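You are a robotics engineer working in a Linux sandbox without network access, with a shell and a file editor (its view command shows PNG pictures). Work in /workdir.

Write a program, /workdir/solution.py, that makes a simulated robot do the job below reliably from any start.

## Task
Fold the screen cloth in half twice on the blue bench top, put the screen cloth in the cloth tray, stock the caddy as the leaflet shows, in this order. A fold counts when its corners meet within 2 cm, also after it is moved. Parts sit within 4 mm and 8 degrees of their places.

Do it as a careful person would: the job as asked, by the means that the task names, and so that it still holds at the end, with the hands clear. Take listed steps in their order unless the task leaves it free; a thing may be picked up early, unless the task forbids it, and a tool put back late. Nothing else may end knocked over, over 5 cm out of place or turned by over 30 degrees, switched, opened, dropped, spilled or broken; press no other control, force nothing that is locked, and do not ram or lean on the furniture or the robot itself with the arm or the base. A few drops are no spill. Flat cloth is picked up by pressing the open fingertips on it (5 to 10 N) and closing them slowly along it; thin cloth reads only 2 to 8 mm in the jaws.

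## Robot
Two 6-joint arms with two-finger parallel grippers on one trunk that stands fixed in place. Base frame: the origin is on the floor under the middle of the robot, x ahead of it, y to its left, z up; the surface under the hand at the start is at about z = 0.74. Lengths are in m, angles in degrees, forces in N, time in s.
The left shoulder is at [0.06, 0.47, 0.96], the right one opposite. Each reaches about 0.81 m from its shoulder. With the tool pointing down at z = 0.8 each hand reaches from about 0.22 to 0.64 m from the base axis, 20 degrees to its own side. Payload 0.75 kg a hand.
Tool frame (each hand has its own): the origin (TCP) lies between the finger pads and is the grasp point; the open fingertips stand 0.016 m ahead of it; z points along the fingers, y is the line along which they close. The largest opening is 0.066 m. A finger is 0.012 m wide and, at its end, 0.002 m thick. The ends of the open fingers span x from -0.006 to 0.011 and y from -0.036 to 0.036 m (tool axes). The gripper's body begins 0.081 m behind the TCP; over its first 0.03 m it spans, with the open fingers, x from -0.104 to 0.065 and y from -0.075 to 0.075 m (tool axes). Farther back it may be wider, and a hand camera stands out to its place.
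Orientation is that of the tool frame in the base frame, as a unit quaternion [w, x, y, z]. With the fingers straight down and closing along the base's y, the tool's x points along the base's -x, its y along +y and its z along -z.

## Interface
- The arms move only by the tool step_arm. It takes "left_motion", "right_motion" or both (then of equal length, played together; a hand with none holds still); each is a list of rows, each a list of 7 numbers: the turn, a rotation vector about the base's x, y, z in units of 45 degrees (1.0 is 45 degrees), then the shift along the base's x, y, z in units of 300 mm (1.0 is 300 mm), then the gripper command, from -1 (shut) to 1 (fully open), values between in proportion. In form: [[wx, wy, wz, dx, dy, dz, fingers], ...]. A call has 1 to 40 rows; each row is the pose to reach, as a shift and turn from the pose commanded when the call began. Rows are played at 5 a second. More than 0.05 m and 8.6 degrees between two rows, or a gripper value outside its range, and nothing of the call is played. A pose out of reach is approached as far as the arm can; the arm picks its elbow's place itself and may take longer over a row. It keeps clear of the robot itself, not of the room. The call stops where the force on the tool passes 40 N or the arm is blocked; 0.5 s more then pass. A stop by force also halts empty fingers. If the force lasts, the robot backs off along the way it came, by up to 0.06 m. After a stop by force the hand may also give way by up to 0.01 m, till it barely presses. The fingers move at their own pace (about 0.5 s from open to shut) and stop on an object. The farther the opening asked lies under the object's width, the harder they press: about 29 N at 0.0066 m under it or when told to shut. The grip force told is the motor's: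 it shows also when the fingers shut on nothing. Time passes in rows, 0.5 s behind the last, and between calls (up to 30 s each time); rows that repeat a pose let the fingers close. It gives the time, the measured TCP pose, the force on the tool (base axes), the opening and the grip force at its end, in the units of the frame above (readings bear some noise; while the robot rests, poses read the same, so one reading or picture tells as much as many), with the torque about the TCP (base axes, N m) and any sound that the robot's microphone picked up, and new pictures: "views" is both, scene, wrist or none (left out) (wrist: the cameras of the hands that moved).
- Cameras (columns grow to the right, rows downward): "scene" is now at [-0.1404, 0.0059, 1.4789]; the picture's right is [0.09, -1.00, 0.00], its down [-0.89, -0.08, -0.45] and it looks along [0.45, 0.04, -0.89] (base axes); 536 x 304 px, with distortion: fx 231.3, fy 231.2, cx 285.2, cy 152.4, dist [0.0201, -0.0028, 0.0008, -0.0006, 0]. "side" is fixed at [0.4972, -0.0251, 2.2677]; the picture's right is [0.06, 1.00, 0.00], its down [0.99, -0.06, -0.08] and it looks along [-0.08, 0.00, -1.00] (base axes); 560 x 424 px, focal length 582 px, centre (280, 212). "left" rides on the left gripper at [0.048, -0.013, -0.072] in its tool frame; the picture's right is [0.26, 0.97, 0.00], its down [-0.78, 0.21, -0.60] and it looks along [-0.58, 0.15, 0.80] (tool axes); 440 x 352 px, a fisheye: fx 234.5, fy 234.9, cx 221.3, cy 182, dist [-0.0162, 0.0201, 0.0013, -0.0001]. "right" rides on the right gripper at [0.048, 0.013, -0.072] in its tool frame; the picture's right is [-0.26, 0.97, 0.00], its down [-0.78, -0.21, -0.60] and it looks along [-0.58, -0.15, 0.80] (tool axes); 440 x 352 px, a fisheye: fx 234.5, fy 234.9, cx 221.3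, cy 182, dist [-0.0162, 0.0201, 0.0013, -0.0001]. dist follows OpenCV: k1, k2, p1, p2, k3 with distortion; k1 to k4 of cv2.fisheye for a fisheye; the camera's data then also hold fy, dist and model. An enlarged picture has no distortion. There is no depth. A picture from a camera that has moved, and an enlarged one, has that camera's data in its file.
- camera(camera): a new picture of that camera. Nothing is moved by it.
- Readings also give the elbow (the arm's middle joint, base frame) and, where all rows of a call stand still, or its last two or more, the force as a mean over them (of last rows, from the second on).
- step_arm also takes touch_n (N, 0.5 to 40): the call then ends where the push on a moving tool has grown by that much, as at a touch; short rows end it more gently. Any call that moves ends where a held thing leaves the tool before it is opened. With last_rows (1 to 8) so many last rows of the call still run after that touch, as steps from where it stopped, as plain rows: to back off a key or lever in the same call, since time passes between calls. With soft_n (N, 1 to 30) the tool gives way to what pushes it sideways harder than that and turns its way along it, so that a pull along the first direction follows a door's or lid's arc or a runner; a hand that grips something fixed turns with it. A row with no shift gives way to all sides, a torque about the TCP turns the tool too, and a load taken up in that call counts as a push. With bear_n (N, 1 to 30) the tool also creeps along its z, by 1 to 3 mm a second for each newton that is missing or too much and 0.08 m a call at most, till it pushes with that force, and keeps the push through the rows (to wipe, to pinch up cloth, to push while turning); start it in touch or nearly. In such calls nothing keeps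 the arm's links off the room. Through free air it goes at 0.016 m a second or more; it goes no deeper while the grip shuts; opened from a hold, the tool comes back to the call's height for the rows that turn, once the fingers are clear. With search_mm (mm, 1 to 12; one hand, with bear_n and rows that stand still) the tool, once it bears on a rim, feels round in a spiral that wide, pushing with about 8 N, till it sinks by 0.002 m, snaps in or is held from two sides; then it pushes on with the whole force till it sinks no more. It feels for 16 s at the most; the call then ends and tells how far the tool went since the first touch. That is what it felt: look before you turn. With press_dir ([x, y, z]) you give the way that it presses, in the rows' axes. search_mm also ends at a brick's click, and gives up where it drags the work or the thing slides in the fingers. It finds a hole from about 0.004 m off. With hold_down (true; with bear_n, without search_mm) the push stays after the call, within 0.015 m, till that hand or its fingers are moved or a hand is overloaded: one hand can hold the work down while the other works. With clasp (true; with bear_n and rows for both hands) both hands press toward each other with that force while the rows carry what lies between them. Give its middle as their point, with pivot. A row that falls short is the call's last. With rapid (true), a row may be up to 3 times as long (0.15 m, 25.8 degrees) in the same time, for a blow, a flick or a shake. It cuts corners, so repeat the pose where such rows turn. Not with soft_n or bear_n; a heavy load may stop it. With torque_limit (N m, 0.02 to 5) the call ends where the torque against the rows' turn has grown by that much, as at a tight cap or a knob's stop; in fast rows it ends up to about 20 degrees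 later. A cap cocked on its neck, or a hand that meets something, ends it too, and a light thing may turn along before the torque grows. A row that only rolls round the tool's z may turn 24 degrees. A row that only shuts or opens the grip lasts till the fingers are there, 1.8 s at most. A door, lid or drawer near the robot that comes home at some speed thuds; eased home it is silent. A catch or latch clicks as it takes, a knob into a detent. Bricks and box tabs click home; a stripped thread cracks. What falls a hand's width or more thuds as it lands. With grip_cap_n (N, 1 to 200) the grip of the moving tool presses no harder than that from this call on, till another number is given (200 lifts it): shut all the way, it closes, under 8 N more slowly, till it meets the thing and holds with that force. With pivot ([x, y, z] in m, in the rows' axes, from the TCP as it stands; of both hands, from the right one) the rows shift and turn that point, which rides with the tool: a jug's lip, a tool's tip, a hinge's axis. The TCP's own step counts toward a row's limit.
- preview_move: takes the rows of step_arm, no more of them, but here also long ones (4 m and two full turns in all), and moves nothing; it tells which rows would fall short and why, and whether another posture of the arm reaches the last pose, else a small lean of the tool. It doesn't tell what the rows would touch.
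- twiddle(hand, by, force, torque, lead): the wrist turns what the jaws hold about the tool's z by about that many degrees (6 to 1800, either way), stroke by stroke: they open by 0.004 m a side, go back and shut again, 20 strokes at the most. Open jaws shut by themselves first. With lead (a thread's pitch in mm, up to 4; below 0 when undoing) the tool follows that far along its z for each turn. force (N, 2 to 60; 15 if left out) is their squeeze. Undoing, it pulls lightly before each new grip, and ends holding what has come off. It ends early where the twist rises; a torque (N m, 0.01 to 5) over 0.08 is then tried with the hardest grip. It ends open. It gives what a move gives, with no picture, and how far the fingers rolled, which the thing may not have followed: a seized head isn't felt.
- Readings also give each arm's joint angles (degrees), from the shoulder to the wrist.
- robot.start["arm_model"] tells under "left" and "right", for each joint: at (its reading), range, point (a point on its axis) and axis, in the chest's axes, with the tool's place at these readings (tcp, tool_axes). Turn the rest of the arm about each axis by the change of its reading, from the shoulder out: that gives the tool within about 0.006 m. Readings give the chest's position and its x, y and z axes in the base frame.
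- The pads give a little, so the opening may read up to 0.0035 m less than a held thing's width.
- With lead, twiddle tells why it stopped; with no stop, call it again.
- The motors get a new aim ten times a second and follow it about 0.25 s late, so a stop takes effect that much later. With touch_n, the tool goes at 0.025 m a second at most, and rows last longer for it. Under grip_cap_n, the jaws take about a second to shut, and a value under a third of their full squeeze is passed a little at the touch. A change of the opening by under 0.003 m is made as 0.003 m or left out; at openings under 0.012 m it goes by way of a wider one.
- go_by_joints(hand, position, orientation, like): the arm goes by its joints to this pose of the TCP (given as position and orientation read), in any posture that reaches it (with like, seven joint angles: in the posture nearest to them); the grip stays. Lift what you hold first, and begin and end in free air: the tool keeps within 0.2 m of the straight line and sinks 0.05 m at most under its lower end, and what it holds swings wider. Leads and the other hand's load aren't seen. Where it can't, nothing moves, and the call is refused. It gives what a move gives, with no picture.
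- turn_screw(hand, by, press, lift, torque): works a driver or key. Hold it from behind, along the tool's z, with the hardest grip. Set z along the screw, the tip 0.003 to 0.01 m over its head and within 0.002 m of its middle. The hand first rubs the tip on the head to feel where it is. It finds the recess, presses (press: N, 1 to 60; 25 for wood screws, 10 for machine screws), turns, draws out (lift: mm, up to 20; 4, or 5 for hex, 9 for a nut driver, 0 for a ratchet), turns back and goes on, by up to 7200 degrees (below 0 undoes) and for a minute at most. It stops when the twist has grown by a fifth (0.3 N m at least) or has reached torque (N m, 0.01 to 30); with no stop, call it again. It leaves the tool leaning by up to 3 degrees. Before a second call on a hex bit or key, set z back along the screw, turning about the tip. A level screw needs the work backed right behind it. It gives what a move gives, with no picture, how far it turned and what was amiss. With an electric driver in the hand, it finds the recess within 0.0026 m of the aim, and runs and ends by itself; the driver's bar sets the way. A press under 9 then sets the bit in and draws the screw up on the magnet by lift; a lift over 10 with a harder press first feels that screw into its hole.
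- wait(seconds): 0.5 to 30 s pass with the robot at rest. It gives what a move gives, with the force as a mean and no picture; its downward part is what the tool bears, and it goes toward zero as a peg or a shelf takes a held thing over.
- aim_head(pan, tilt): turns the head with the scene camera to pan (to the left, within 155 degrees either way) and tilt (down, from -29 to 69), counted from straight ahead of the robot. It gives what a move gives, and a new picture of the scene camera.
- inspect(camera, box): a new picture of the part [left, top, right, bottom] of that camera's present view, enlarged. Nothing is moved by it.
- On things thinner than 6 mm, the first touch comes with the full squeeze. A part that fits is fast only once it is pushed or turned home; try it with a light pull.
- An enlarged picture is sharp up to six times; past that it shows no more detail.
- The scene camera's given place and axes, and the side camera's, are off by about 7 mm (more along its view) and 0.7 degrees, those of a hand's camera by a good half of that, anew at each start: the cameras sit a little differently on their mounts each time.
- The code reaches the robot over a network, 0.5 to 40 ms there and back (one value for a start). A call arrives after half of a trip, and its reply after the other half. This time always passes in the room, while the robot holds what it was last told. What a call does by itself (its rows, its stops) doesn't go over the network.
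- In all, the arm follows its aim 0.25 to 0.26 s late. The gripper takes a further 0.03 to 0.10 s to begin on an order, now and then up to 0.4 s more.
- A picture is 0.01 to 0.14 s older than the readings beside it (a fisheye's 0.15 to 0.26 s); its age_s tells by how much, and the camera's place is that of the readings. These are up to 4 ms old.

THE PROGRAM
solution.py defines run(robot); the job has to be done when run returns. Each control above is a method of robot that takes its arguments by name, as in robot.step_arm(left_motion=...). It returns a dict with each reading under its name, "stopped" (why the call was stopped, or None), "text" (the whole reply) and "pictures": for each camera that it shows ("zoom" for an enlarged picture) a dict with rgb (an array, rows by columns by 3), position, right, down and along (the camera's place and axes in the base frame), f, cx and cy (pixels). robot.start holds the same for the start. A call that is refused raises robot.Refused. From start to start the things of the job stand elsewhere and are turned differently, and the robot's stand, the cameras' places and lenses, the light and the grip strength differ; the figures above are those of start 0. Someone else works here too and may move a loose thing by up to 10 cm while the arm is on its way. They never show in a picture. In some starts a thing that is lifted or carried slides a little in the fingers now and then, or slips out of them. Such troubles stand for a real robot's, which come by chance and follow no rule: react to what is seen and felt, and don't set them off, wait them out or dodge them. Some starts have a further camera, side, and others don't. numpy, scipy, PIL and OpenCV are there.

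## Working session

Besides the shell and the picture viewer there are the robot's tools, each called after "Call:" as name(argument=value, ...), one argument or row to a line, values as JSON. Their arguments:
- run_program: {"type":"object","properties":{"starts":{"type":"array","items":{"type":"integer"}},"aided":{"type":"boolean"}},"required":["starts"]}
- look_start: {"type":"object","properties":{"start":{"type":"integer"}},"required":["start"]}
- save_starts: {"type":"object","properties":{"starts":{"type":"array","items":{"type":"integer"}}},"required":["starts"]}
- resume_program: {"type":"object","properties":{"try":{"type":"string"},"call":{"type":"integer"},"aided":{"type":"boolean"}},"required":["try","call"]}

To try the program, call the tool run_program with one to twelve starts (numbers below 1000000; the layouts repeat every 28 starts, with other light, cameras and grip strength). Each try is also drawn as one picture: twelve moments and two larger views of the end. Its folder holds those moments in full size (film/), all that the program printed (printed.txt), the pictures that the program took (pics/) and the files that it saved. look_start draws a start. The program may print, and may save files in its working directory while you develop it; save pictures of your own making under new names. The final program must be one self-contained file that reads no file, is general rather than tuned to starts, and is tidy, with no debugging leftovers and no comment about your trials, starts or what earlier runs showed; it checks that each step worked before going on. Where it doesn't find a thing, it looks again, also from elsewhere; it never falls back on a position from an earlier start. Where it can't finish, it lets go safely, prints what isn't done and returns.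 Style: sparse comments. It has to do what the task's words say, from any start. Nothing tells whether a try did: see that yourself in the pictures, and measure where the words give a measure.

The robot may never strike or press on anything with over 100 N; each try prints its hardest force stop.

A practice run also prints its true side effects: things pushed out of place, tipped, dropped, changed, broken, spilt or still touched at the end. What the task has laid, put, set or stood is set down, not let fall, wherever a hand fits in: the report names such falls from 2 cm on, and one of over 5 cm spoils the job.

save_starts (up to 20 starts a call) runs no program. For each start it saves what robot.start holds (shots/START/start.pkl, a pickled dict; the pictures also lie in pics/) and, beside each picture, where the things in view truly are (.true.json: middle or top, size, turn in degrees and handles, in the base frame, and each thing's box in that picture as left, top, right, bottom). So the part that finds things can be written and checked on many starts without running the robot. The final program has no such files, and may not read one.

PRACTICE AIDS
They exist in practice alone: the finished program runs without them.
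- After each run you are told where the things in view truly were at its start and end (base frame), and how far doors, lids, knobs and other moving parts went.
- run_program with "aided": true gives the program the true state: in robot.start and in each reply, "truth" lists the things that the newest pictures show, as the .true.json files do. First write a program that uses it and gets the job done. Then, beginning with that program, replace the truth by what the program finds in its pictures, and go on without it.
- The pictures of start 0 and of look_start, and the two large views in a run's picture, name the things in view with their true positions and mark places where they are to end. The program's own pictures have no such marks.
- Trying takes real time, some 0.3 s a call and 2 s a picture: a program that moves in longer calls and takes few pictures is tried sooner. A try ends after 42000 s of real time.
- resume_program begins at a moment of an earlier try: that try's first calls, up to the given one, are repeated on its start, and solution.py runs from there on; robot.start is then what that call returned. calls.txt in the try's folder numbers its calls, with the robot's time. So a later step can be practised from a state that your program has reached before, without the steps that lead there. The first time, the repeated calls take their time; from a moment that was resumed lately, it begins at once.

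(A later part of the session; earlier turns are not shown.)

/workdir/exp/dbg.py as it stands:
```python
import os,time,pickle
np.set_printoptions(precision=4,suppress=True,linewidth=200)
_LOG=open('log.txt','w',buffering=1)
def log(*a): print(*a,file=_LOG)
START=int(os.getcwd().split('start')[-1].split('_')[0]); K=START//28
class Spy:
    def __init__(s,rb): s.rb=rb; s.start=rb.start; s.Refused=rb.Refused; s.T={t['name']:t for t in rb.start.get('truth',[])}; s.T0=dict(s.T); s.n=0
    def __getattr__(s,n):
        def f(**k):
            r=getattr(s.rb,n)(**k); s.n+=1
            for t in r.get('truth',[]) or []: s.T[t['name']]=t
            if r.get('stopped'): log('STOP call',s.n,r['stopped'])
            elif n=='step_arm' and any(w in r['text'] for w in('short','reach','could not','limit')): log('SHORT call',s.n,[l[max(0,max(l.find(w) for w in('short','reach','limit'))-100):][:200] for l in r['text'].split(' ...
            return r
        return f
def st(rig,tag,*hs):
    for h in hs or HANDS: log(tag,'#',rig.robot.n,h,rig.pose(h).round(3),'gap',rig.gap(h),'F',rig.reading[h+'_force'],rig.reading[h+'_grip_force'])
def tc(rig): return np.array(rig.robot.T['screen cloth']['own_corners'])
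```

View /tmp/m.png

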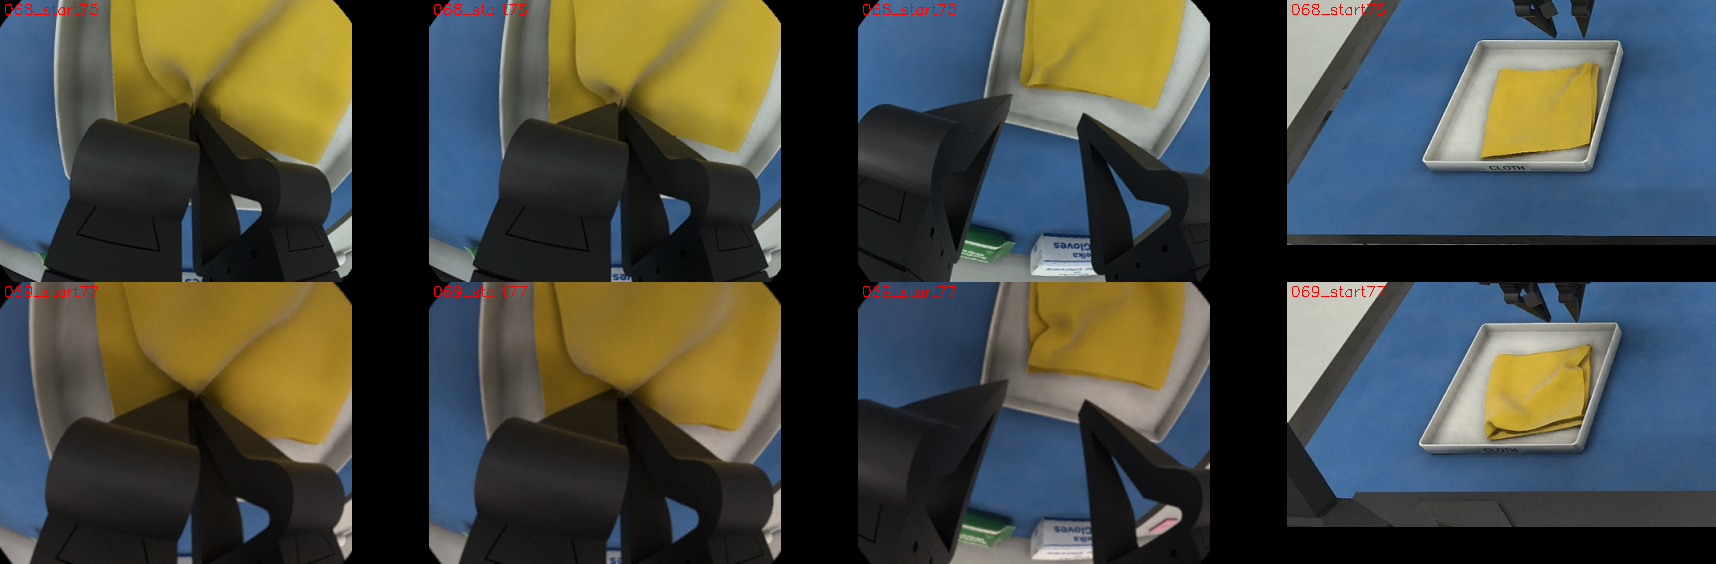

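```bash
cd /workdir && wc -l src/* exp/e44.py exp/e46.py exp/h1.py exp/dbg.py && cat src/a_base.py src/b_rig.py
```

```text
  170 src/a_base.py
  290 src/b_rig.py
   53 src/c_room.py
  120 src/c_see.py
  244 src/c_things.py
  157 src/d_bench.py
  208 src/e_parts.py
  316 src/f_cloth.py
   48 src/g_run.py
   44 exp/e44.py
   21 exp/e46.py
   65 exp/h1.py
   19 exp/dbg.py
 1755 total
"""Fold the screen cloth twice, lay it in its tray and stock the cleaning caddy."""
import cv2
import numpy as np
from scipy.ndimage import gaussian_filter1d
from scipy.optimize import least_squares
from scipy.spatial import cKDTree
from scipy.spatial.transform import Rotation

HANDS = ("left", "right")
BENCH = 0.74
CLOTH_Z = BENCH + 0.001
CLOTH_SIDE = 0.30
TIP = 0.016
PAD_X = 0.003
FULL_GAP = 0.066
STIFFNESS = 1300
UP = np.array([0.0, 0.0, 1.0])


class Failed(Exception):
    pass


def norm(v):
    return np.linalg.norm(v, axis=-1)


def unit(v):
    v = np.asarray(v, float)
    return v / (norm(v)[..., None] + 1e-12)


def left_of(v):
    return np.stack([-v[..., 1], v[..., 0]], -1)


def cross2(a, b):
    return a[..., 0] * b[..., 1] - a[..., 1] * b[..., 0]


def bearing(v):
    return np.degrees(np.arctan2(v[..., 1], v[..., 0]))


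def toward(degrees):
    return np.stack([np.cos(np.radians(degrees)), np.sin(np.radians(degrees))], -1)


def wrap(degrees):
    return (degrees + 180) % 360 - 180


def at(xy, z):
    xy = np.asarray(xy, float)[..., :2]
    return np.concatenate([xy, np.broadcast_to(z, xy.shape[:-1])[..., None]], -1)


def turn(v):
    return cv2.Rodrigues(np.asarray(v, float))[0]


def turn_of(R):
    return Rotation.from_matrix(R).as_rotvec()


def axes(pose):
    """A pose is x, y, z, heading of the tool's -x, tilt of the fingers toward it, roll."""
    h, t, r = np.radians(pose[3:6])
    return turn([0, 0, h]) @ turn([0, -t, 0]) @ turn([r, 0, 0]) @ np.diag([-1.0, 1.0, -1.0])


def pose_of(p, R):
    h, t, r = Rotation.from_matrix(R @ np.diag([-1.0, 1.0, -1.0])).as_euler("ZYX", degrees=True)
    return np.array([*p, h, -t, r])


def raised(pose, by):
    return np.asarray(pose, float) + [0, 0, by, 0, 0, 0]


def rigid_fit(a, b):
    """Angle in degrees and shift that lay the plane points a on b."""
    a0, b0 = a - a.mean(0), b - b.mean(0)
    angle = np.degrees(np.arctan2(cross2(a0, b0).sum(), (a0 * b0).sum()))
    return angle, b.mean(0) - spun(a.mean(0), angle)


def spun(xy, degrees):
    xy, way = np.asarray(xy), toward(degrees)
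    return xy[..., :1] * way + xy[..., 1:] * left_of(way)


class View:
    """A picture with its lens; p and R are the camera's calibrated place and axes."""

    def __init__(self, picture, owner):
        self.owner = owner
        self.rgb = np.asarray(picture["rgb"], np.float32)
        self.f = np.array([picture["f"], picture.get("fy", picture["f"])])
        self.centre = np.array([picture["cx"], picture["cy"]])
        self.lens, self.dist = picture.get("model"), picture.get("dist")
        R = Rotation.from_matrix(np.array([picture[k] for k in ("right", "down", "along")]).T).as_matrix()
        self.given = self.p, self.R = np.array(picture["position"], float), R
        self.size = np.array(self.rgb.shape[1::-1])
        self.likeness = {}

    def bend(self, d):
        x, y, z = d[..., 0], d[..., 1], d[..., 2]
        if self.lens == "fisheye":
            r = np.hypot(x, y) + 1e-12
            t = np.arctan2(r, z)
            return d[..., :2] * (t * np.polyval([*self.dist[::-1], 1], t * t) / r)[..., None]
        z = np.maximum(z, 1e-3)
        a, b = x / z, y / z
        if self.dist is None:
            return np.stack([a, b], -1)
        k1, k2, p1, p2, k3 = self.dist
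        r2 = np.minimum(a * a + b * b, 4)
        m = 1 + r2 * (k1 + r2 * (k2 + r2 * k3))
        return np.stack([a * m + 2 * p1 * a * b + p2 * (r2 + 2 * a * a),
                         b * m + 2 * p2 * a * b + p1 * (r2 + 2 * b * b)], -1)

    def pixel(self, points):
        return self.centre + self.f * self.bend((np.asarray(points) - self.p) @ self.R)

    def rays(self, pixels):
        want = (np.asarray(pixels, float) - self.centre) / self.f
        guess = want.copy()
        for _ in range(8):
            if self.lens == "fisheye":
                t = norm(guess)[..., None] + 1e-12
                d = np.concatenate([guess / t * np.sin(t), np.cos(t)], -1)
            else:
                d = at(guess, 1.0)
            guess += want - self.bend(d)
        return unit(d)

    def ground(self, pixels, z):
        return meet_level(self.p, self.R, self.rays(pixels), z)

    def shows(self, pixels, margin=2):
        return ((pixels >= margin) & (pixels < self.size - 1 - margin)).all(-1)


def meet_level(p, R, rays, z):
    d = rays @ R.T
    return p[:2] + d[..., :2] * ((z - p[2]) / np.minimum(d[..., 2], -1e-3))[..., None]


def sample(image, pixels, outside=0.0):
    flat = np.asarray(pixels, np.float32).reshape(-1, 2)
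    n = len(flat)
    grid = np.concatenate([flat, np.zeros((1024 - n % 1024, 2), np.float32)]).reshape(-1, 1024, 2)
    out = cv2.remap(image, grid, None, cv2.INTER_LINEAR, borderValue=(outside,) * 4)
    return out.reshape((-1,) + image.shape[2:])[:n].reshape(pixels.shape[:-1] + image.shape[2:])


def blur(image, sigma):
    return cv2.GaussianBlur(np.asarray(image, np.float32), (0, 0), sigma)


def disc(radius):
    return cv2.getStructuringElement(cv2.MORPH_ELLIPSE, (2 * radius + 1,) * 2)


def grown(mask, radius):
    change = cv2.dilate if radius > 0 else cv2.erode
    return change(mask.astype(np.uint8), disc(abs(radius))) > 0


class Arm:
    JOINTS = [0, 1, 3, 4, 5, 6]
    REACH = 0.592
    SAG = np.radians([0, -3.0, -1.27, -2.0, -0.95, 0])
    STICK = np.radians([[0.18, 0.33, 0.21, 0.16, 0.23, 0.21], [0, 1.82, 0.84, 0, 0, 0]])

    def __init__(self, start, hand):
        model, chest = start["arm_model"][hand], np.array(start["chest position"])
        self.home = np.radians(model["at"])[self.JOINTS]
        self.range = np.radians(model["range"])[self.JOINTS] + [0.025, -0.025]
        self.points = np.array(model["point"])[self.JOINTS] + chest
        self.dirs = unit(np.array(model["axis"])[self.JOINTS])
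        self.tcp = np.array(model["tcp"]) + chest
        self.tool = Rotation.from_matrix(np.array(model["tool_axes"]).T).as_matrix()
        self.shoulder = self.points[1]
        self.hand_length = norm(self.tcp - self.points[4])
        self.aim, self.doubt = None, 0.0
        self.order = float(np.clip(start[hand + "_finger_gap"], 0, FULL_GAP))

    def chain(self, q):
        R, t, points, dirs = np.eye(3), np.zeros(3), [], []
        for point, axis, angle in zip(self.points, self.dirs, q - self.home):
            points.append(R @ point + t)
            dirs.append(R @ axis)
            Q = turn(dirs[-1] * angle)
            R, t = Q @ R, Q @ (t - points[-1]) + points[-1]
        return R @ self.tcp + t, R @ self.tool, np.array(points), np.array(dirs)

    def forward(self, q):
        return self.chain(q)[:2]

    def inverse(self, p, R, q, reach=REACH + 0.012):
        wrist = p - R[:, 2] * self.hand_length - self.shoulder
        p = p - unit(wrist) * max(0.0, norm(wrist) - reach)
        for _ in range(40):
            here, now, points, dirs = self.chain(q)
            miss = np.r_[p - here, turn_of(R @ now.T)]
            if np.abs(miss).max() < 2e-5:
                break
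            J = np.c_[np.cross(dirs, here - points), dirs].T
            step = np.linalg.solve(J.T @ J + 1e-6 * np.eye(6), J.T @ miss)
            q = q + step / max(1.0, np.abs(step).max() / 0.3)
        return q

    def band(self, q):
        """A joint rests while its aim leads it by its sag, give or take its friction; both grow with the lever."""
        tcp, _, points, dirs = self.chain(q)
        lever = (np.cross(UP, np.array([tcp, points[4], points[4], tcp, tcp, tcp]) - points) * dirs).sum(1)
        return self.SAG * lever, self.STICK[0] + self.STICK[1] * np.abs(lever)

    def aimed(self, q):
        return self.inverse(*self.aim, q)

    def guess_aim(self, q, sagged):
        self.aim, self.doubt = self.forward(q + sagged * self.band(q)[0]), 4.0

    def learn_aim(self, q, expected):
        """Corrects the reckoned aim by how far the joints are from where they should have come to rest."""
        limit = np.radians(0.4 + self.doubt)
        gain = self.doubt / (self.doubt + 1)
        self.aim = self.forward(self.aimed(q) + gain * np.clip(q - expected, -limit, limit))
        self.doubt = gain + 0.03

    def stretch(self, pose):
        return norm(pose[:3] - axes(pose)[:, 2] * self.hand_length - self.shoulder)

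    def outward(self, xy):
        return bearing(np.asarray(xy)[..., :2] - self.shoulder[:2])

    def unwound(self, pose):
        """The same pose, its heading counted the way that the wrist can roll to it."""
        pose = np.array(pose, float)
        out = self.outward(pose)
        pose[3] = out + wrap(pose[3] - out)
        return pose


class Calibration:
    """Errors of the scene camera, the joints and the hand cameras, fitted to all that was seen."""
    SPAN = {"scene": slice(0, 6), "left": slice(6, 21), "right": slice(21, 36)}
    HAND_SPREAD = np.r_[[0.005] * 3, np.radians([0.4] * 3 + [1.5, 1, 1, 3, 3, 2]), [0.008] * 3]
    SPREAD = np.r_[[0.009] * 3, np.radians([0.7] * 3), HAND_SPREAD, HAND_SPREAD]

    def __init__(self, arms):
        self.arms, self.x, self.terms = arms, np.zeros(36), []

    def joint_error(self, hand, x=None):
        x = (self.x if x is None else x)[self.SPAN[hand]]
        arm = self.arms[hand]
        return x[6:12], x[12:] + arm.tcp - arm.forward(arm.home + x[6:12])[0]

    def carried(self, hand, q, p, R, x=None):
        """Where something truly is that the readings at joints q put at p, R."""
        offset, shift = self.joint_error(hand, x)
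        (a, A), (b, B) = self.arms[hand].forward(q), self.arms[hand].forward(q + offset)
        return B @ A.T @ (p - a) + b + shift, B @ A.T @ R

    def mounted(self, view, x):
        (p, R), error = view.given, x[self.SPAN[view.owner]]
        return p + R @ error[:3], R @ turn(error[3:6])

    def camera(self, view, x):
        p, R = self.mounted(view, x)
        return (p, R) if view.owner == "scene" else self.carried(view.owner, view.q, p, R, x)

    def place(self, view):
        view.p, view.R = self.camera(view, self.x)
        if view.owner != "scene":
            view.tool = self.carried(view.owner, view.q, *view.read_tool)
        return view

    def add_tips(self, view, tips, pixels):
        p, R = view.read_tool
        points, rays = p + tips @ R.T, view.rays(pixels)

        def miss(x):
            c, C = self.mounted(view, x)
            return np.cross(unit((points - c) @ C), rays)[:, :2].ravel() / 0.004
        self.terms.append(((view.owner,), miss))

    def add_shared(self, view, pixels, scene, scene_pixels, z, spread, across=None):
        """Points on a level that both views show; with across, only that direction is known."""
        rays, scene_rays = view.rays(pixels), scene.rays(scene_pixels)

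        def miss(x):
            d = meet_level(*self.camera(view, x), rays, z) - meet_level(*self.camera(scene, x), scene_rays, z)
            return (d.ravel() if across is None else (d * across).sum(1)) / spread
        self.terms.append(((view.owner, "scene"), miss))

    def add_pattern(self, view, pixels, pattern, z, spread):
        rays = view.rays(pixels)

        def miss(x):
            seen = meet_level(*self.camera(view, x), rays, z)
            angle, shift = rigid_fit(pattern, seen)
            return (spun(pattern, angle) + shift - seen).ravel() / spread
        self.terms.append(((view.owner,), miss))

    def add_touch(self, hand, q, tip, z):
        self.terms.append(((hand,), lambda x: (self.carried(hand, q, tip, np.eye(3), x)[0][2:] - z) / 0.0015))

    def solve(self, rounds=4):
        for _ in range(rounds):
            H, g = np.eye(36), self.x / self.SPREAD
            for owners, miss in self.terms:
                r = miss(self.x)
                J = np.zeros((len(r), 36))
                for i in np.concatenate([np.arange(36)[self.SPAN[o]] for o in owners]):
                    x = self.x.copy()
                    x[i] += 1e-3 * self.SPREAD[i]
                    J[:, i] = (miss(x) - r) / 1e-3
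                w = 1 / (1 + (r / 1.5) ** 2)
                H, g = H + J.T @ (J * w[:, None]), g + J.T @ (r * w)
            self.x = self.x - np.linalg.solve(H, g) * self.SPREAD


class Rig:
    """The robot in calibrated poses, with the sag and friction of its joints made up for."""

    def __init__(self, robot):
        self.robot, self.reading = robot, dict(robot.start)
        self.arms = {hand: Arm(robot.start, hand) for hand in HANDS}
        self.calibration = Calibration(self.arms)
        self.whole, self.head = View(robot.start["pictures"]["scene"], "scene"), None
        for hand, arm in self.arms.items():
            arm.guess_aim(self.joints(hand), 0.8)

    def take(self, reply):
        self.reading.update(reply)
        return reply

    def read_tool(self, hand):
        w, x, y, z = self.reading[hand + "_orientation"]
        return np.array(self.reading[hand + "_position"]), Rotation.from_quat([x, y, z, w]).as_matrix()

    def joints(self, hand):
        rough = np.radians(self.reading[hand + "_joint angles"])[Arm.JOINTS]
        return self.arms[hand].inverse(*self.read_tool(hand), rough)

    def pose(self, hand):
        true = self.calibration.carried(hand, self.joints(hand), *self.read_tool(hand))
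        return self.arms[hand].unwound(pose_of(*true))

    def gap(self, hand):
        return self.reading[hand + "_finger_gap"]

    def aim_head(self, pan, tilt):
        if self.head != (pan, tilt):
            self.head = pan, tilt
            self.whole = View(self.take(self.robot.aim_head(pan=pan, tilt=tilt))["pictures"]["scene"], "scene")

    def scene(self):
        self.whole = View(self.robot.camera(camera="scene")["pictures"]["scene"], "scene")
        return self.calibration.place(self.whole)

    def zoom(self, points):
        """An enlarged scene picture that holds these points."""
        pixels = self.calibration.place(self.whole).pixel(np.reshape(points, (-1, 3)))
        size = self.whole.size
        half = size / 2 * np.clip(((np.ptp(pixels, axis=0) + 6) / size).max(), 1 / 6, 1)
        middle = np.clip((pixels.min(0) + pixels.max(0)) / 2, half, size - half)
        box = [int(v) for v in np.r_[middle - half, middle + half]]
        return self.calibration.place(View(self.robot.inspect(camera="scene", box=box)["pictures"]["zoom"], "scene"))

    def wrist(self, hand, box=None):
        if box is None:
            view = View(self.robot.camera(camera=hand)["pictures"][hand], hand)
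        else:
            view = View(self.robot.inspect(camera=hand, box=[int(v) for v in box])["pictures"]["zoom"], hand)
        view.q, view.read_tool, view.gap = self.joints(hand), self.read_tool(hand), self.gap(hand)
        return self.calibration.place(view)

    def send(self, steps, **options):
        """Plays rows of turn (radians), shift and opening, keeping track of the aims; False if they were cut short."""
        motions = {hand + "_motion": np.c_[rows[:, :3] / (np.pi / 4), rows[:, 3:6] / 0.3,
                                           np.clip(2 * rows[:, 6] / FULL_GAP - 1, -1, 1)].tolist() for hand, rows in steps.items()}
        reply = self.take(self.robot.step_arm(**motions, **options))
        short = "approached as far as" in reply["text"]
        for hand, arm in self.arms.items():
            if hand in steps:
                last = steps[hand][-1]
                arm.aim, arm.order = (arm.aim[0] + last[3:6], turn(last[:3]) @ arm.aim[1]), last[6]
            if reply["stopped"] or short and hand in steps:
                arm.guess_aim(self.joints(hand), 0 if reply["stopped"] else 1)
        return not (reply["stopped"] or short)

    def move(self, paths, gaps=None, pace=0.03, rest=1, **options):
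        """Leads each hand through its poses, all in step; False if the way was cut short."""
        paths = {h: np.array([self.pose(h)] + [self.arms[h].unwound(p) for p in np.reshape(path, (-1, 6))])
                 for h, path in paths.items()}
        spans = np.max([[norm(np.diff(p[:, :3], axis=0)), norm(np.diff(p[:, 3:], axis=0)) * 0.005] for p in paths.values()], axis=0)
        counts = (np.maximum(spans[0] / pace, spans[1] / 0.0275)).astype(int) + 1
        marks = np.concatenate([k + np.linspace(0, 1, n + 1)[1:] for k, n in enumerate(counts)])
        ease = [0.45, 0.13] if spans[:, -1].max() / counts[-1] > 0.009 else []
        marks = np.r_[marks[:-1], marks[-1] - np.array(ease + [0] * (rest + 1)) / counts[-1]]
        for hand, gap in (gaps or {}).items():
            self.arms[hand].order = gap
        for part in np.array_split(marks, (len(marks) + 39) // 40):
            steps, expected = {}, {}
            for hand, path in paths.items():
                poses = np.array([np.interp(part, np.arange(len(path)), column) for column in path.T]).T
                steps[hand], expected[hand] = self.rows(hand, poses)
            if not self.send(steps, **options):
                return False
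        for hand, q in expected.items():
            self.arms[hand].learn_aim(self.joints(hand), q)
        return True

    def rows(self, hand, poses):
        """Rows that bring the hand to these poses, and the joint angles that they should end in."""
        arm, q, rows = self.arms[hand], self.joints(hand), []
        offset, shift = self.calibration.joint_error(hand)
        sag, friction = arm.band(q)
        lead, expected, step = arm.aimed(q) - q - sag, q, np.zeros(6)
        for pose in poses:
            q_next = np.clip(arm.inverse(pose[:3] - shift, axes(pose), q + offset, Arm.REACH + 0.003) - offset, *arm.range.T)
            sag, friction = arm.band(q_next)
            lead, q = np.clip(lead + 30 * (q_next - q), -friction, friction), q_next
            expected = np.clip(expected, q + lead - friction, q + lead + friction)
            p, R = arm.forward(q + sag + lead)
            change = np.r_[turn_of(R @ arm.aim[1].T @ turn(step[:3]).T), p - arm.aim[0] - step[3:]]
            change /= max(1.0, norm(change[:3]) / np.radians(8.4), norm(change[3:]) / 0.049)
            step = np.r_[turn_of(turn(change[:3]) @ turn(step[:3])), step[3:] + change[3:]]
            rows.append([*step, arm.order])
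        return np.array(rows), expected

    def push(self, steps, **options):
        """Plain rows of turn (degrees), shift and opening, which keep whatever the hand bears on."""
        return self.send({hand: np.reshape(rows, (-1, 7)) * np.r_[[np.pi / 180] * 3, [1] * 4] for hand, rows in steps.items()}, **options)

    def press(self, goals, force):
        """Lowers hands that are on their way down till they bear on what lies under them; True if all do."""
        free = {hand: np.clip(self.reading[hand + "_force"][2], 2, 7) for hand in goals}
        for _ in range(12):
            steps = {}
            for hand, goal in goals.items():
                pose, load = self.pose(hand), self.reading[hand + "_force"][2] - free[hand]
                if load < force - 1.5:
                    fall = max(0, pose[2] - goal[2]) * (load < 2) + (force - load) / STIFFNESS * 0.8
                    level = np.degrees(turn_of(axes(goal) @ axes(pose).T)) * [0.5, 0.5, 0]
                    steps[hand] = [*np.clip(level, -0.5, 0.5), 0, 0, -min(fall, 0.006), self.arms[hand].order]
            if not steps or not self.push(steps):
                return not steps
        return False

    def grip(self, gaps, rows=1, rest=0, **options):
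        steps = {hand: np.r_[np.linspace(self.arms[hand].order, gap, rows + 1)[1:], [gap] * rest] for hand, gap in gaps.items()}
        return self.send({hand: np.c_[np.zeros((len(step), 6)), step] for hand, step in steps.items()}, **options)
```

```bash
cd /workdir && cat src/f_cloth.py src/g_run.py
```

```text
HALF = CLOTH_SIDE / 2
EASY_REACH = 0.582
SPAN = CLOTH_SIDE - 0.036
LAYING = np.array([[0.112, 0.175], [0.106, 0.150], [0.08, 0.125], [-0.005, 0.068], [-0.045, 0.036], [-0.06, 0.03]])
U, V = np.eye(2)


def tip_of(pose):
    return pose[:3] + axes(pose) @ [PAD_X, 0, TIP]


def incline(pose):
    return np.degrees(np.arccos(-axes(pose)[2, 2]))


def fingers_at(arm, xy, z, heading, tilt=0.0, lean=0.0, level=0.0):
    """The pose with the fingertips at a point, z over the bench; lean tips the wrist leftward.

    For more reach it is tilted by up to level degrees more, then inclined toward the shoulder.
    """
    inward = -toward(arm.outward(xy))
    way = -np.sign(inward @ toward(heading))
    for more in np.arange(0, 60, 1.5):
        R = axes([0, 0, 0, heading, tilt + way * min(more, level), 0])
        R = turn(at(left_of(inward) * np.radians(max(0, more - level)), 0)) @ turn(at(toward(heading) * -np.radians(lean), 0)) @ R
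        tcp = at(xy, BENCH + z + 0.005 * abs(R[2, 0])) - R @ [PAD_X, 0, TIP]
        if norm(tcp - R[:, 2] * arm.hand_length - arm.shoulder) < EASY_REACH:
            break
    return pose_of(tcp, R)


def hanging(rig, frame, t, z, span=SPAN):
    """Both hands at the ends of the cloth's middle line, which runs along u."""
    return {hand: fingers_at(rig.arms[hand], frame.xy(side * span / 2, t), z, frame.angle + 90 + 90 * side,
                             level=45 if z < 0.04 and frame.angle > 45 else 18 * (side > 0)) for hand, side in zip(HANDS, (1, -1))}


def closed_corner(rig, frame, s, t, z):
    return fingers_at(rig.arms["right"], frame.xy(s, t), z, frame.angle, lean=-26)


def open_corner(rig, frame, s, t, z, lean=0.0):
    return fingers_at(rig.arms["left"], frame.xy(s, t), z, frame.angle - 90, 22, lean, 18)


def across(rig, frame, s, t, z, lean=0.0):
    return fingers_at(rig.arms["left"], frame.xy(s, t), z, frame.angle + 90, 0, -lean, 35)


def together(rig, stations, gaps=None, **options):
    return rig.move({hand: [station[hand] for station in stations] for hand in stations[0]}, gaps, **options)


def drawn_back(frame):
    """How far the strip is drawn toward the robot before it is turned over."""
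    return np.clip(frame.xy(-0.132, -0.06)[0] - 0.245, 0, 0.09)


def strip_work(rig, frame):
    """The hands' poses in making a strip and folding it: hand, opening, the incline that does no harm, poses."""
    lays, back = [hanging(rig, frame, t, z) for t, z in LAYING[[1, -1]]], drawn_back(frame)
    return (("left", 0.04, 30, [lay["left"] for lay in lays]), ("right", 0.01, 36, [lay["right"] for lay in lays]),
            ("right", 0.02, 36, [closed_corner(rig, frame, s, -0.06, z) for s, z in ((-0.132, 0.014), (0.05 - back, 0.06), (0.11 - back, 0.02))]),
            ("left", 0.044, 26, [open_corner(rig, frame, s, 0.045, 0) for s in (-0.133, 0.12 - back)]),
            ("left", 0.04, 10, [across(rig, frame, s - back, t, 0) for s, t in ((0.15, 0.06), (0.02, 0.01))]))


def strip_points(frame, open_edge=0.075):
    return at(frame.xy(*block([-HALF, -0.08, 0], [HALF, open_edge, 0], 0.02)[:, :2].T), CLOTH_Z)


def strip_merit(rig, frame, solids, edge):
    """The least clearance of cloth and hands, less a toll for long reaches."""
    outline = strip_points(frame)
    room = [clearance(outline, solids) + 0.012, outline[:, 0].min() - edge + 0.015]
    if min(room) < 0.005:
        return min(room) - 1
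    toll, work = 0.3 * max(0, -clearance(strip_points(frame, LAYING[1, 0]), solids)), strip_work(rig, frame)
    for hand, gap, harmless, poses in work:
        room.append(clearance(swept(hand, poses, gap), solids))
        toll += max(0, max(map(incline, poses)) - harmless) ** 2 * 3e-5 + max(0, max(map(rig.arms[hand].stretch, poses)) - EASY_REACH)
    return min(*room, 0.02) - toll - 4e-5 * work[0][3][-1][5] ** 2


def plan_strip(rig, near, solids, edge):
    def merit(place):
        return strip_merit(rig, Frame(place[:2], place[2]), solids, edge)
    places = block([0.4, near[1] - 0.06, 0], [0.49, near[1] + 0.09, 0], 0.03)
    found = [max((place + [0, 0, angle] for place in places), key=merit) for angle in (0, 15)]
    for step in (0.015, 0.008, 0.004):
        changes = block([-1] * 3, [1] * 3, 1) * [step, step, 400 * step]
        found = [max(place + changes, key=merit) for place in found]
    best = max(found, key=merit)
    return Frame(best[:2], best[2]), merit(best)


def middle_line(corners):
    """The line to fold along, u pointing to the left, and its length."""
    left, right = corners[:2].mean(0), corners[2:].mean(0)
    return Frame((left + right) / 2 - 0.003 * left_of(unit(left - right)), bearing(left - right)), norm(left - right)


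def make_room(rig, bench, corners):
    """Plans where the strip will lie, and sets aside the parts that stand in the way."""
    line, length = middle_line(corners)
    pinch = swept("right", [hanging(rig, line, 0, z, length - 0.036)["right"] for z in (0, 0.03, 0.06)], 0.04)
    blocking = [part for part, foot in bench.parts.items() if clearance(pinch, part.solids(foot)) < 0.009]
    frame, merit = plan_strip(rig, line.origin, bench.solids(blocking), bench.edge)
    if merit < 0.004:
        frame, merit = plan_strip(rig, line.origin, bench.solids(PARTS), bench.edge)
    needed = np.vstack([pinch, strip_points(frame)] + [swept(hand, poses, gap) for hand, gap, _, poses in strip_work(rig, frame)])
    blocking = [part for part, foot in bench.parts.items() if clearance(needed, part.solids(foot)) < 0.004 or part in blocking]
    note("plan", frame.origin * 1000, frame.angle, merit * 1000, [part.name for part in blocking])
    for part in blocking:
        Errand(bench, part).persist(Errand.set_aside, np.vstack([needed, at(line.xy(*block([-HALF, -HALF, 0], [HALF, HALF, 0])[:, :2].T), CLOTH_Z)]))
    return frame, bool(blocking)


def rim_in(view, frame, ground=blue):
    points, normals = rim_on_bench(view, *cloth_rim(view, ground))
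    return frame.local(points), spun(normals, -frame.angle)


def edge_near(rim, place, out, width=0.025):
    """How far the rim that faces the way out lies beyond a place; None if it is not seen."""
    points, normals = rim
    beyond, aside = (points - place) @ out, cross2(points - place, np.array(out))
    good = (normals @ out > 0.75) & (np.abs(aside) < width) & (np.abs(beyond) < 0.05)
    return np.median(beyond[good]) if good.sum() > 5 else None


def corner_near(rim, place, along):
    """The open corner near a place, at the end of the cloth that faces the way along; None if it is not seen."""
    corner = np.array(place, float)
    for _ in range(2):
        end, side = edge_near(rim, corner - 0.022 * V, along, 0.018), edge_near(rim, corner - 0.025 * along, V, 0.02)
        corner += (end or 0) * along + (side or 0) * V
    return None if end is None or side is None else corner


def touch_down(rig, poses, gap, force):
    go(rig, {hand: [raised(pose, 0.028), raised(pose, 0.008)] for hand, pose in poses.items()}, dict.fromkeys(poses, gap), pace=0.008)
    return rig.press(poses, force)


def pinch_line(rig, line, length, gap=0.04, force=8, slack=0.01):
    """Pinches the cloth near both ends of a line and lifts it a little; gives the span to carry it by."""
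    poses, empty = hanging(rig, line, 0, 0.001, length - 0.036), HANDS
    for _ in range(4):
        touch_down(rig, {hand: poses[hand] for hand in empty}, gap, force)
        for hand in empty:
            for rows in (6, 1, 1):
                rig.press({hand: poses[hand]}, force if rows > 1 else force - 3)
                if rig.grip({hand: 0.0}, rows=rows, rest=2, grip_cap_n=20):
                    break
        note("pinch", [rig.gap(hand) for hand in HANDS], *[(rig.pose(hand) - poses[hand]) * [1000, 1000, 1000, 1, 1, 1] for hand in HANDS])
        if min(map(rig.gap, HANDS)) > 0.001:
            span = norm(tip_of(rig.pose("left")) - tip_of(rig.pose("right"))) - slack
            together(rig, [hanging(rig, line, 0, z, span + less) for z, less in ((0.005, 0.4 * slack), (0.012, 0), (0.025, 0))], pace=0.008)
            if min(map(rig.gap, HANDS)) > 0.001:
                return span
            together(rig, [hanging(rig, line, 0, 0.005, span + slack)], pace=0.008)
        empty = [hand for hand in HANDS if rig.gap(hand) <= 0.001]
        go(rig, {hand: raised(poses[hand], 0.02) for hand in empty}, dict.fromkeys(empty, gap), pace=0.008, grip_cap_n=200)
    raise Failed("the cloth could not be pinched")


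def take_cloth(rig, bench):
    """Gets hold of the spread cloth by its middle line; gives that line, the span and the place for the strip."""
    for _ in range(5):
        scene = see_cloth(rig)
        frame, changed = make_room(rig, bench, corners_in(rig, scene))
        if changed:
            park(rig, "right")
            continue
        line, length = middle_line(corners_in(rig, scene))
        together(rig, [hanging(rig, line, 0, 0.16, CLOTH_SIDE)], dict.fromkeys(HANDS, 0.04), rest=2)
        if not has_moved(rig, scene, rig.zoom(around(line.origin, 0.25))):
            for hand in HANDS:
                match_rim(rig, rig.wrist(hand), scene)
            line, length = middle_line(corners_in(rig, scene))
            together(rig, [hanging(rig, line, 0, z, length - 0.036) for z in (0.12, 0.035)], pace=0.02)
            if not has_moved(rig, scene, rig.zoom(around(line.origin, 0.25))):
                return line, pinch_line(rig, line, length), frame
        park(rig, *HANDS)
        bench.see_tray()
        bench.survey()
        park(rig, "right")
    raise Failed("the cloth does not stay in its place")


def lay_strip(rig, line, span, frame):
    """Lets the cloth hang in half, turns it and lays it down; the right hand keeps its hold."""
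    top, over = LAYING[0, 1], Frame(frame.xy(0, LAYING[0, 0]), frame.angle)
    together(rig, [hanging(rig, line, 0, z, span) for z in (0.045, 0.1, top)], pace=0.015)
    together(rig, [hanging(rig, between(line, over, k), 0, top, span) for k in np.linspace(0.125, 1, 8)], pace=0.02, rest=6)
    stations = [hanging(rig, frame, t, z, span) for t, z in LAYING[1:]]
    t, z = LAYING[-1]
    stations[-1]["right"] = closed_corner(rig, frame, -span / 2, t, z)
    together(rig, stations, pace=0.012)
    note("laid", [rig.gap(hand) for hand in HANDS])
    rig.grip({"left": 0.03}, rows=2, rest=1, grip_cap_n=200)
    rig.move({"left": raised(rig.pose("left"), 0.04), "right": closed_corner(rig, frame, -span / 2 - 0.004, t - 0.004, 0.013)}, pace=0.008)
    go(rig, {"left": [hanging(rig, frame, 0.12, 0.15, 0.2)["left"], open_corner(rig, frame, -0.07, 0.17, 0.16)]})


def close_by(rig, way, gap, shift, roll=0.0, lead=0.0):
    """Closes the left hand while it moves along way, so that its rear finger pushes the cloth's edge."""
    steps = []
    for part in np.r_[np.linspace(0.1, 1, 10), 1, 1]:
        tip = at(-left_of(way), 0) * roll * part
        steps.append([*tip, *(at(way * (shift * part + lead * min(1, 3 * part)), 0) + np.cross(np.radians(tip), TIP * UP)), gap * (1 - part)])
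    if not rig.push({"left": steps}, grip_cap_n=20):
        rig.grip({"left": 0.0}, rest=2)


def straddle(rig, frame, posture, edge, t, out, gap, lean, force, outside=0.005):
    """Sets the left hand down with one finger on the cloth and the other just beyond its end, which faces out along u."""
    s = edge + out * (outside - gap / 2)
    for _ in range(3):
        touch_down(rig, {"left": posture(rig, frame, s, t, 0.002, out * lean)}, gap, force)
        rig.grip({"left": gap}, rest=1)
        pose = rig.pose("left")
        finger = max((frame.local(pose[:3] + axes(pose) @ [0.008, side * rig.gap("left") / 2, TIP]) for side in (-1, 1)), key=lambda at_: out * at_[0])
        beyond = edge_near(rim_in(rig.wrist("left"), frame), finger, out * U, 0.02)
        note("land", (finger - [edge, t]) * 1000, beyond and beyond * 1000, (tip_of(pose)[2] - BENCH) * 1000, pose[5])
        if beyond is None or abs(beyond + outside) < 0.0055:
            break
        s += out * (beyond + outside)
        rig.move({"left": raised(pose, 0.025)}, pace=0.012)


def fold_strip(rig, frame):
    """Takes the strip's near end by both corners and lays it on the far end; gives the packet's open corner."""
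    rim = rim_in(rig.zoom(around(frame.origin, 0.2)), frame)
    near, far = (corner_near(rim, [way * HALF, 0.07], way * U) for way in (-1, 1))
    note("cloth", frame, "f1", near, far, [edge_near(rim, [s, -0.075], -V, 0.03) for s in (-0.05, 0.11)])
    if near is None or far is None:
        raise Failed("the folded strip is not to be seen")
    gap, held = 0.044, frame.local(tip_of(rig.pose("right")))
    go(rig, {"left": open_corner(rig, frame, near[0] + 0.015, near[1] - 0.005, 0.05)}, {"left": gap}, rest=2)
    seen = corner_near(rim_in(rig.wrist("left"), frame), near, -U)
    near = near if seen is None else seen
    note("near", near * 1000)
    t = near[1] - 0.024
    straddle(rig, frame, open_corner, near[0], t, -1, gap, 2.5, 6)
    close_by(rig, frame.u, gap, 0.019)
    ahead, back = frame.local(tip_of(rig.pose("left")))[0] - held[0], drawn_back(frame)

    def both(s, z, ahead, aside=0.0):
        return {"left": open_corner(rig, frame, s + ahead, t + aside, z), "right": closed_corner(rig, frame, s, held[1] + 0.004 + aside, z)}
    together(rig, [both(held[0] + 0.005, 0.03, ahead), both(held[0] - back + 0.02, 0.06, ahead)], pace=0.01, rest=2)
    note("look", "left")
    note("cloth", frame, "take", rig.gap("left") * 1000, back * 1000)
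    far[0] -= max(0, back - 0.012)
    aside = far[1] - near[1]
    together(rig, [both(far[0] - s, z, ahead, aside * share) for s, z, share in ((0.22, 0.08, 0.3), (0.16, 0.088, 0.6), (0.115, 0.072, 0.9))],
             pace=0.012, rest=2)
    seen = corner_near(rim_in(rig.wrist("left"), frame), far, U)
    note("cloth", frame, "far", far, seen)
    far = far if seen is None else seen
    aside, end = far[1] - near[1] - SIDEWAYS, far[0] - 0.054
    together(rig, [both(end - s, z, 0.012, aside) for s, z in ((0.045, 0.062), (0.015, 0.034), (0, 0.015))], pace=0.012)
    rig.move({"left": both(end, 0.012, 0.015, aside)["left"]}, pace=0.004)
    for s, z, more, pace in ((0.008, 0.012, 0.022, 0.004), (0.03, 0.012, 0.02, 0.006), (0.034, 0.055, 0.02, 0.015)):
        together(rig, [both(end + s, z, more, aside)], {"left": 0.03, "right": 0.024}, pace=pace, grip_cap_n=200)
    go(rig, {"right": [closed_corner(rig, frame, end - 0.02, held[1] - 0.03, 0.13), PARK["right"]]})
    return far


def flatten(rig, frame, corner, z=0.0):
    """Presses down the corners that curl up."""
    def finger(s, height):
        return across(rig, frame, corner[0] - s, corner[1] - TAP[1], z + height)
    go(rig, {"left": finger(0.028, 0.05)}, {"left": 0.0})
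    go(rig, {"left": [finger(0.028, 0.028), finger(0.026, 0.014), finger(TAP[0], 0.011)]}, pace=0.006)
    note("sweep", (rig.pose("left") - finger(TAP[0], 0.011))[:3] * 1000)
    rig.press({"left": finger(TAP[0], 0.005)}, 4)
    note("pressed", (tip_of(rig.pose("left"))[2] - BENCH - z) * 1000)
    go(rig, {"left": raised(rig.pose("left"), 0.05)}, pace=0.012)
    note("cloth", frame, "tap")


def trailing(packet, goal, share):
    """The packet's frame on its way to the goal, drawn crease first, so that its open end follows without skidding."""
    points = np.array([packet.xy(0.074), packet.xy(0.074 - CURVE[0]), goal.xy(0.074 + CURVE[1]), goal.xy(0.074)])
    while len(points) > 2:
        points = points[:-1] + share * np.diff(points, axis=0)
    way = points[0] - points[1]
    return Frame(points[0] - share * way - 0.074 * unit(way), bearing(way))


def lay_in_tray(rig, bench, frame, corner):
    """Takes the packet by its last crease and draws it into the tray."""
    gap, inset, shift, lead, roll, lean, outside = TAKE
    t = corner[1] - inset
    go(rig, {"left": across(rig, frame, corner[0] - 0.138, t, 0.06)}, {"left": gap}, rest=2)
    crease = corner[0] - 0.146 - (edge_near(rim_in(rig.wrist("left"), frame), [corner[0] - 0.146, t], -U, 0.02) or 0)
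    note("crease", (crease - corner[0]) * 1000)
    straddle(rig, frame, across, crease, t, -1, gap, lean, 5, outside)
    note("cloth", frame, "land")
    close_by(rig, frame.u, gap, shift, roll, lead)
    packet, goal = Frame(frame.xy(*corner - 0.074), frame.angle), Frame(bench.tray.xy(0, 0.008), bench.tray.angle - 90)
    hold = packet.local(tip_of(rig.pose("left")))
    note("look", "left")
    note("cloth", frame, "hold", hold, rig.gap("left") * 1000)
    poses = [across(rig, trailing(packet, goal, share), hold[0] + 0.4 * max(0, z - 0.02), hold[1], z, -LEAN * min(1, 3 * share)) for share, z in HEIGHTS]
    rig.move({"left": poses[:4]}, pace=0.012)
    note("cloth", trailing(packet, goal, HEIGHTS[3][0]), "mid", rig.gap("left") * 1000)
    rig.move({"left": poses[4:]}, pace=0.012)
    note("cloth", goal, "down", rig.gap("left") * 1000)
    rig.grip({"left": 0.02}, rows=2, rest=1, grip_cap_n=200)
    go(rig, {"left": [across(rig, goal, hold[0] - s, hold[1], z, -LEAN) for s, z in ((0.022, 0.028), (0.035, 0.07))]}, {"left": 0.036}, pace=0.008)
    return goal


def let_go(rig):
    """Lowers what the hands still hold till it rests, opens them and takes them away."""
    for hand in HANDS:
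        if rig.arms[hand].order < 0.005 < 5 * rig.gap(hand):
            pose = rig.pose(hand)
            rig.move({hand: raised(pose, min(0, BENCH + 0.03 - pose[2]))}, pace=0.005, touch_n=8)
    rig.grip({hand: max(0.03, min(FULL_GAP, rig.gap(hand) + 0.01)) for hand in HANDS}, rows=3, rest=1, grip_cap_n=200)
    for hand in HANDS:
        pose = rig.pose(hand)
        rig.move({hand: [raised(pose, max(0, BENCH + 0.21 - pose[2])), PARK[hand]]})


def do_cloth(rig, bench, undone):
    line, span, frame = take_cloth(rig, bench)
    lay_strip(rig, line, span, frame)
    corner = fold_strip(rig, frame)
    note("cloth", frame, "f2")
    flatten(rig, frame, corner)
    note("save", "packet", bench, frame, corner)
    undone.pop(0)
    lay_in_tray(rig, bench, frame, corner)
    park(rig, "left")
    undone.pop(0)


def run(robot):
    rig = Rig(robot)
    bench = Bench(rig)
    undone = ["folding the cloth", "putting it in the tray"] + ["stocking the " + part.name for part in PARTS]
    try:
        park(rig, *HANDS)
        for hand, side in (("right", -1), ("left", 1)):
            calibrate(rig, hand, side)
        bench.see_tray()
        bench.survey()
        park(rig, "right")
        do_cloth(rig, bench, undone)
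        bench.survey()
        for part in PARTS:
            Errand(bench, part).persist(Errand.insert)
            undone.pop(0)
        park(rig, "right")
    except (Failed, robot.Refused) as trouble:
        note("FAILED", trouble)
        print(f"Stopped: {trouble}. Not done: {', '.join(undone)}.")
        let_go(rig)
```

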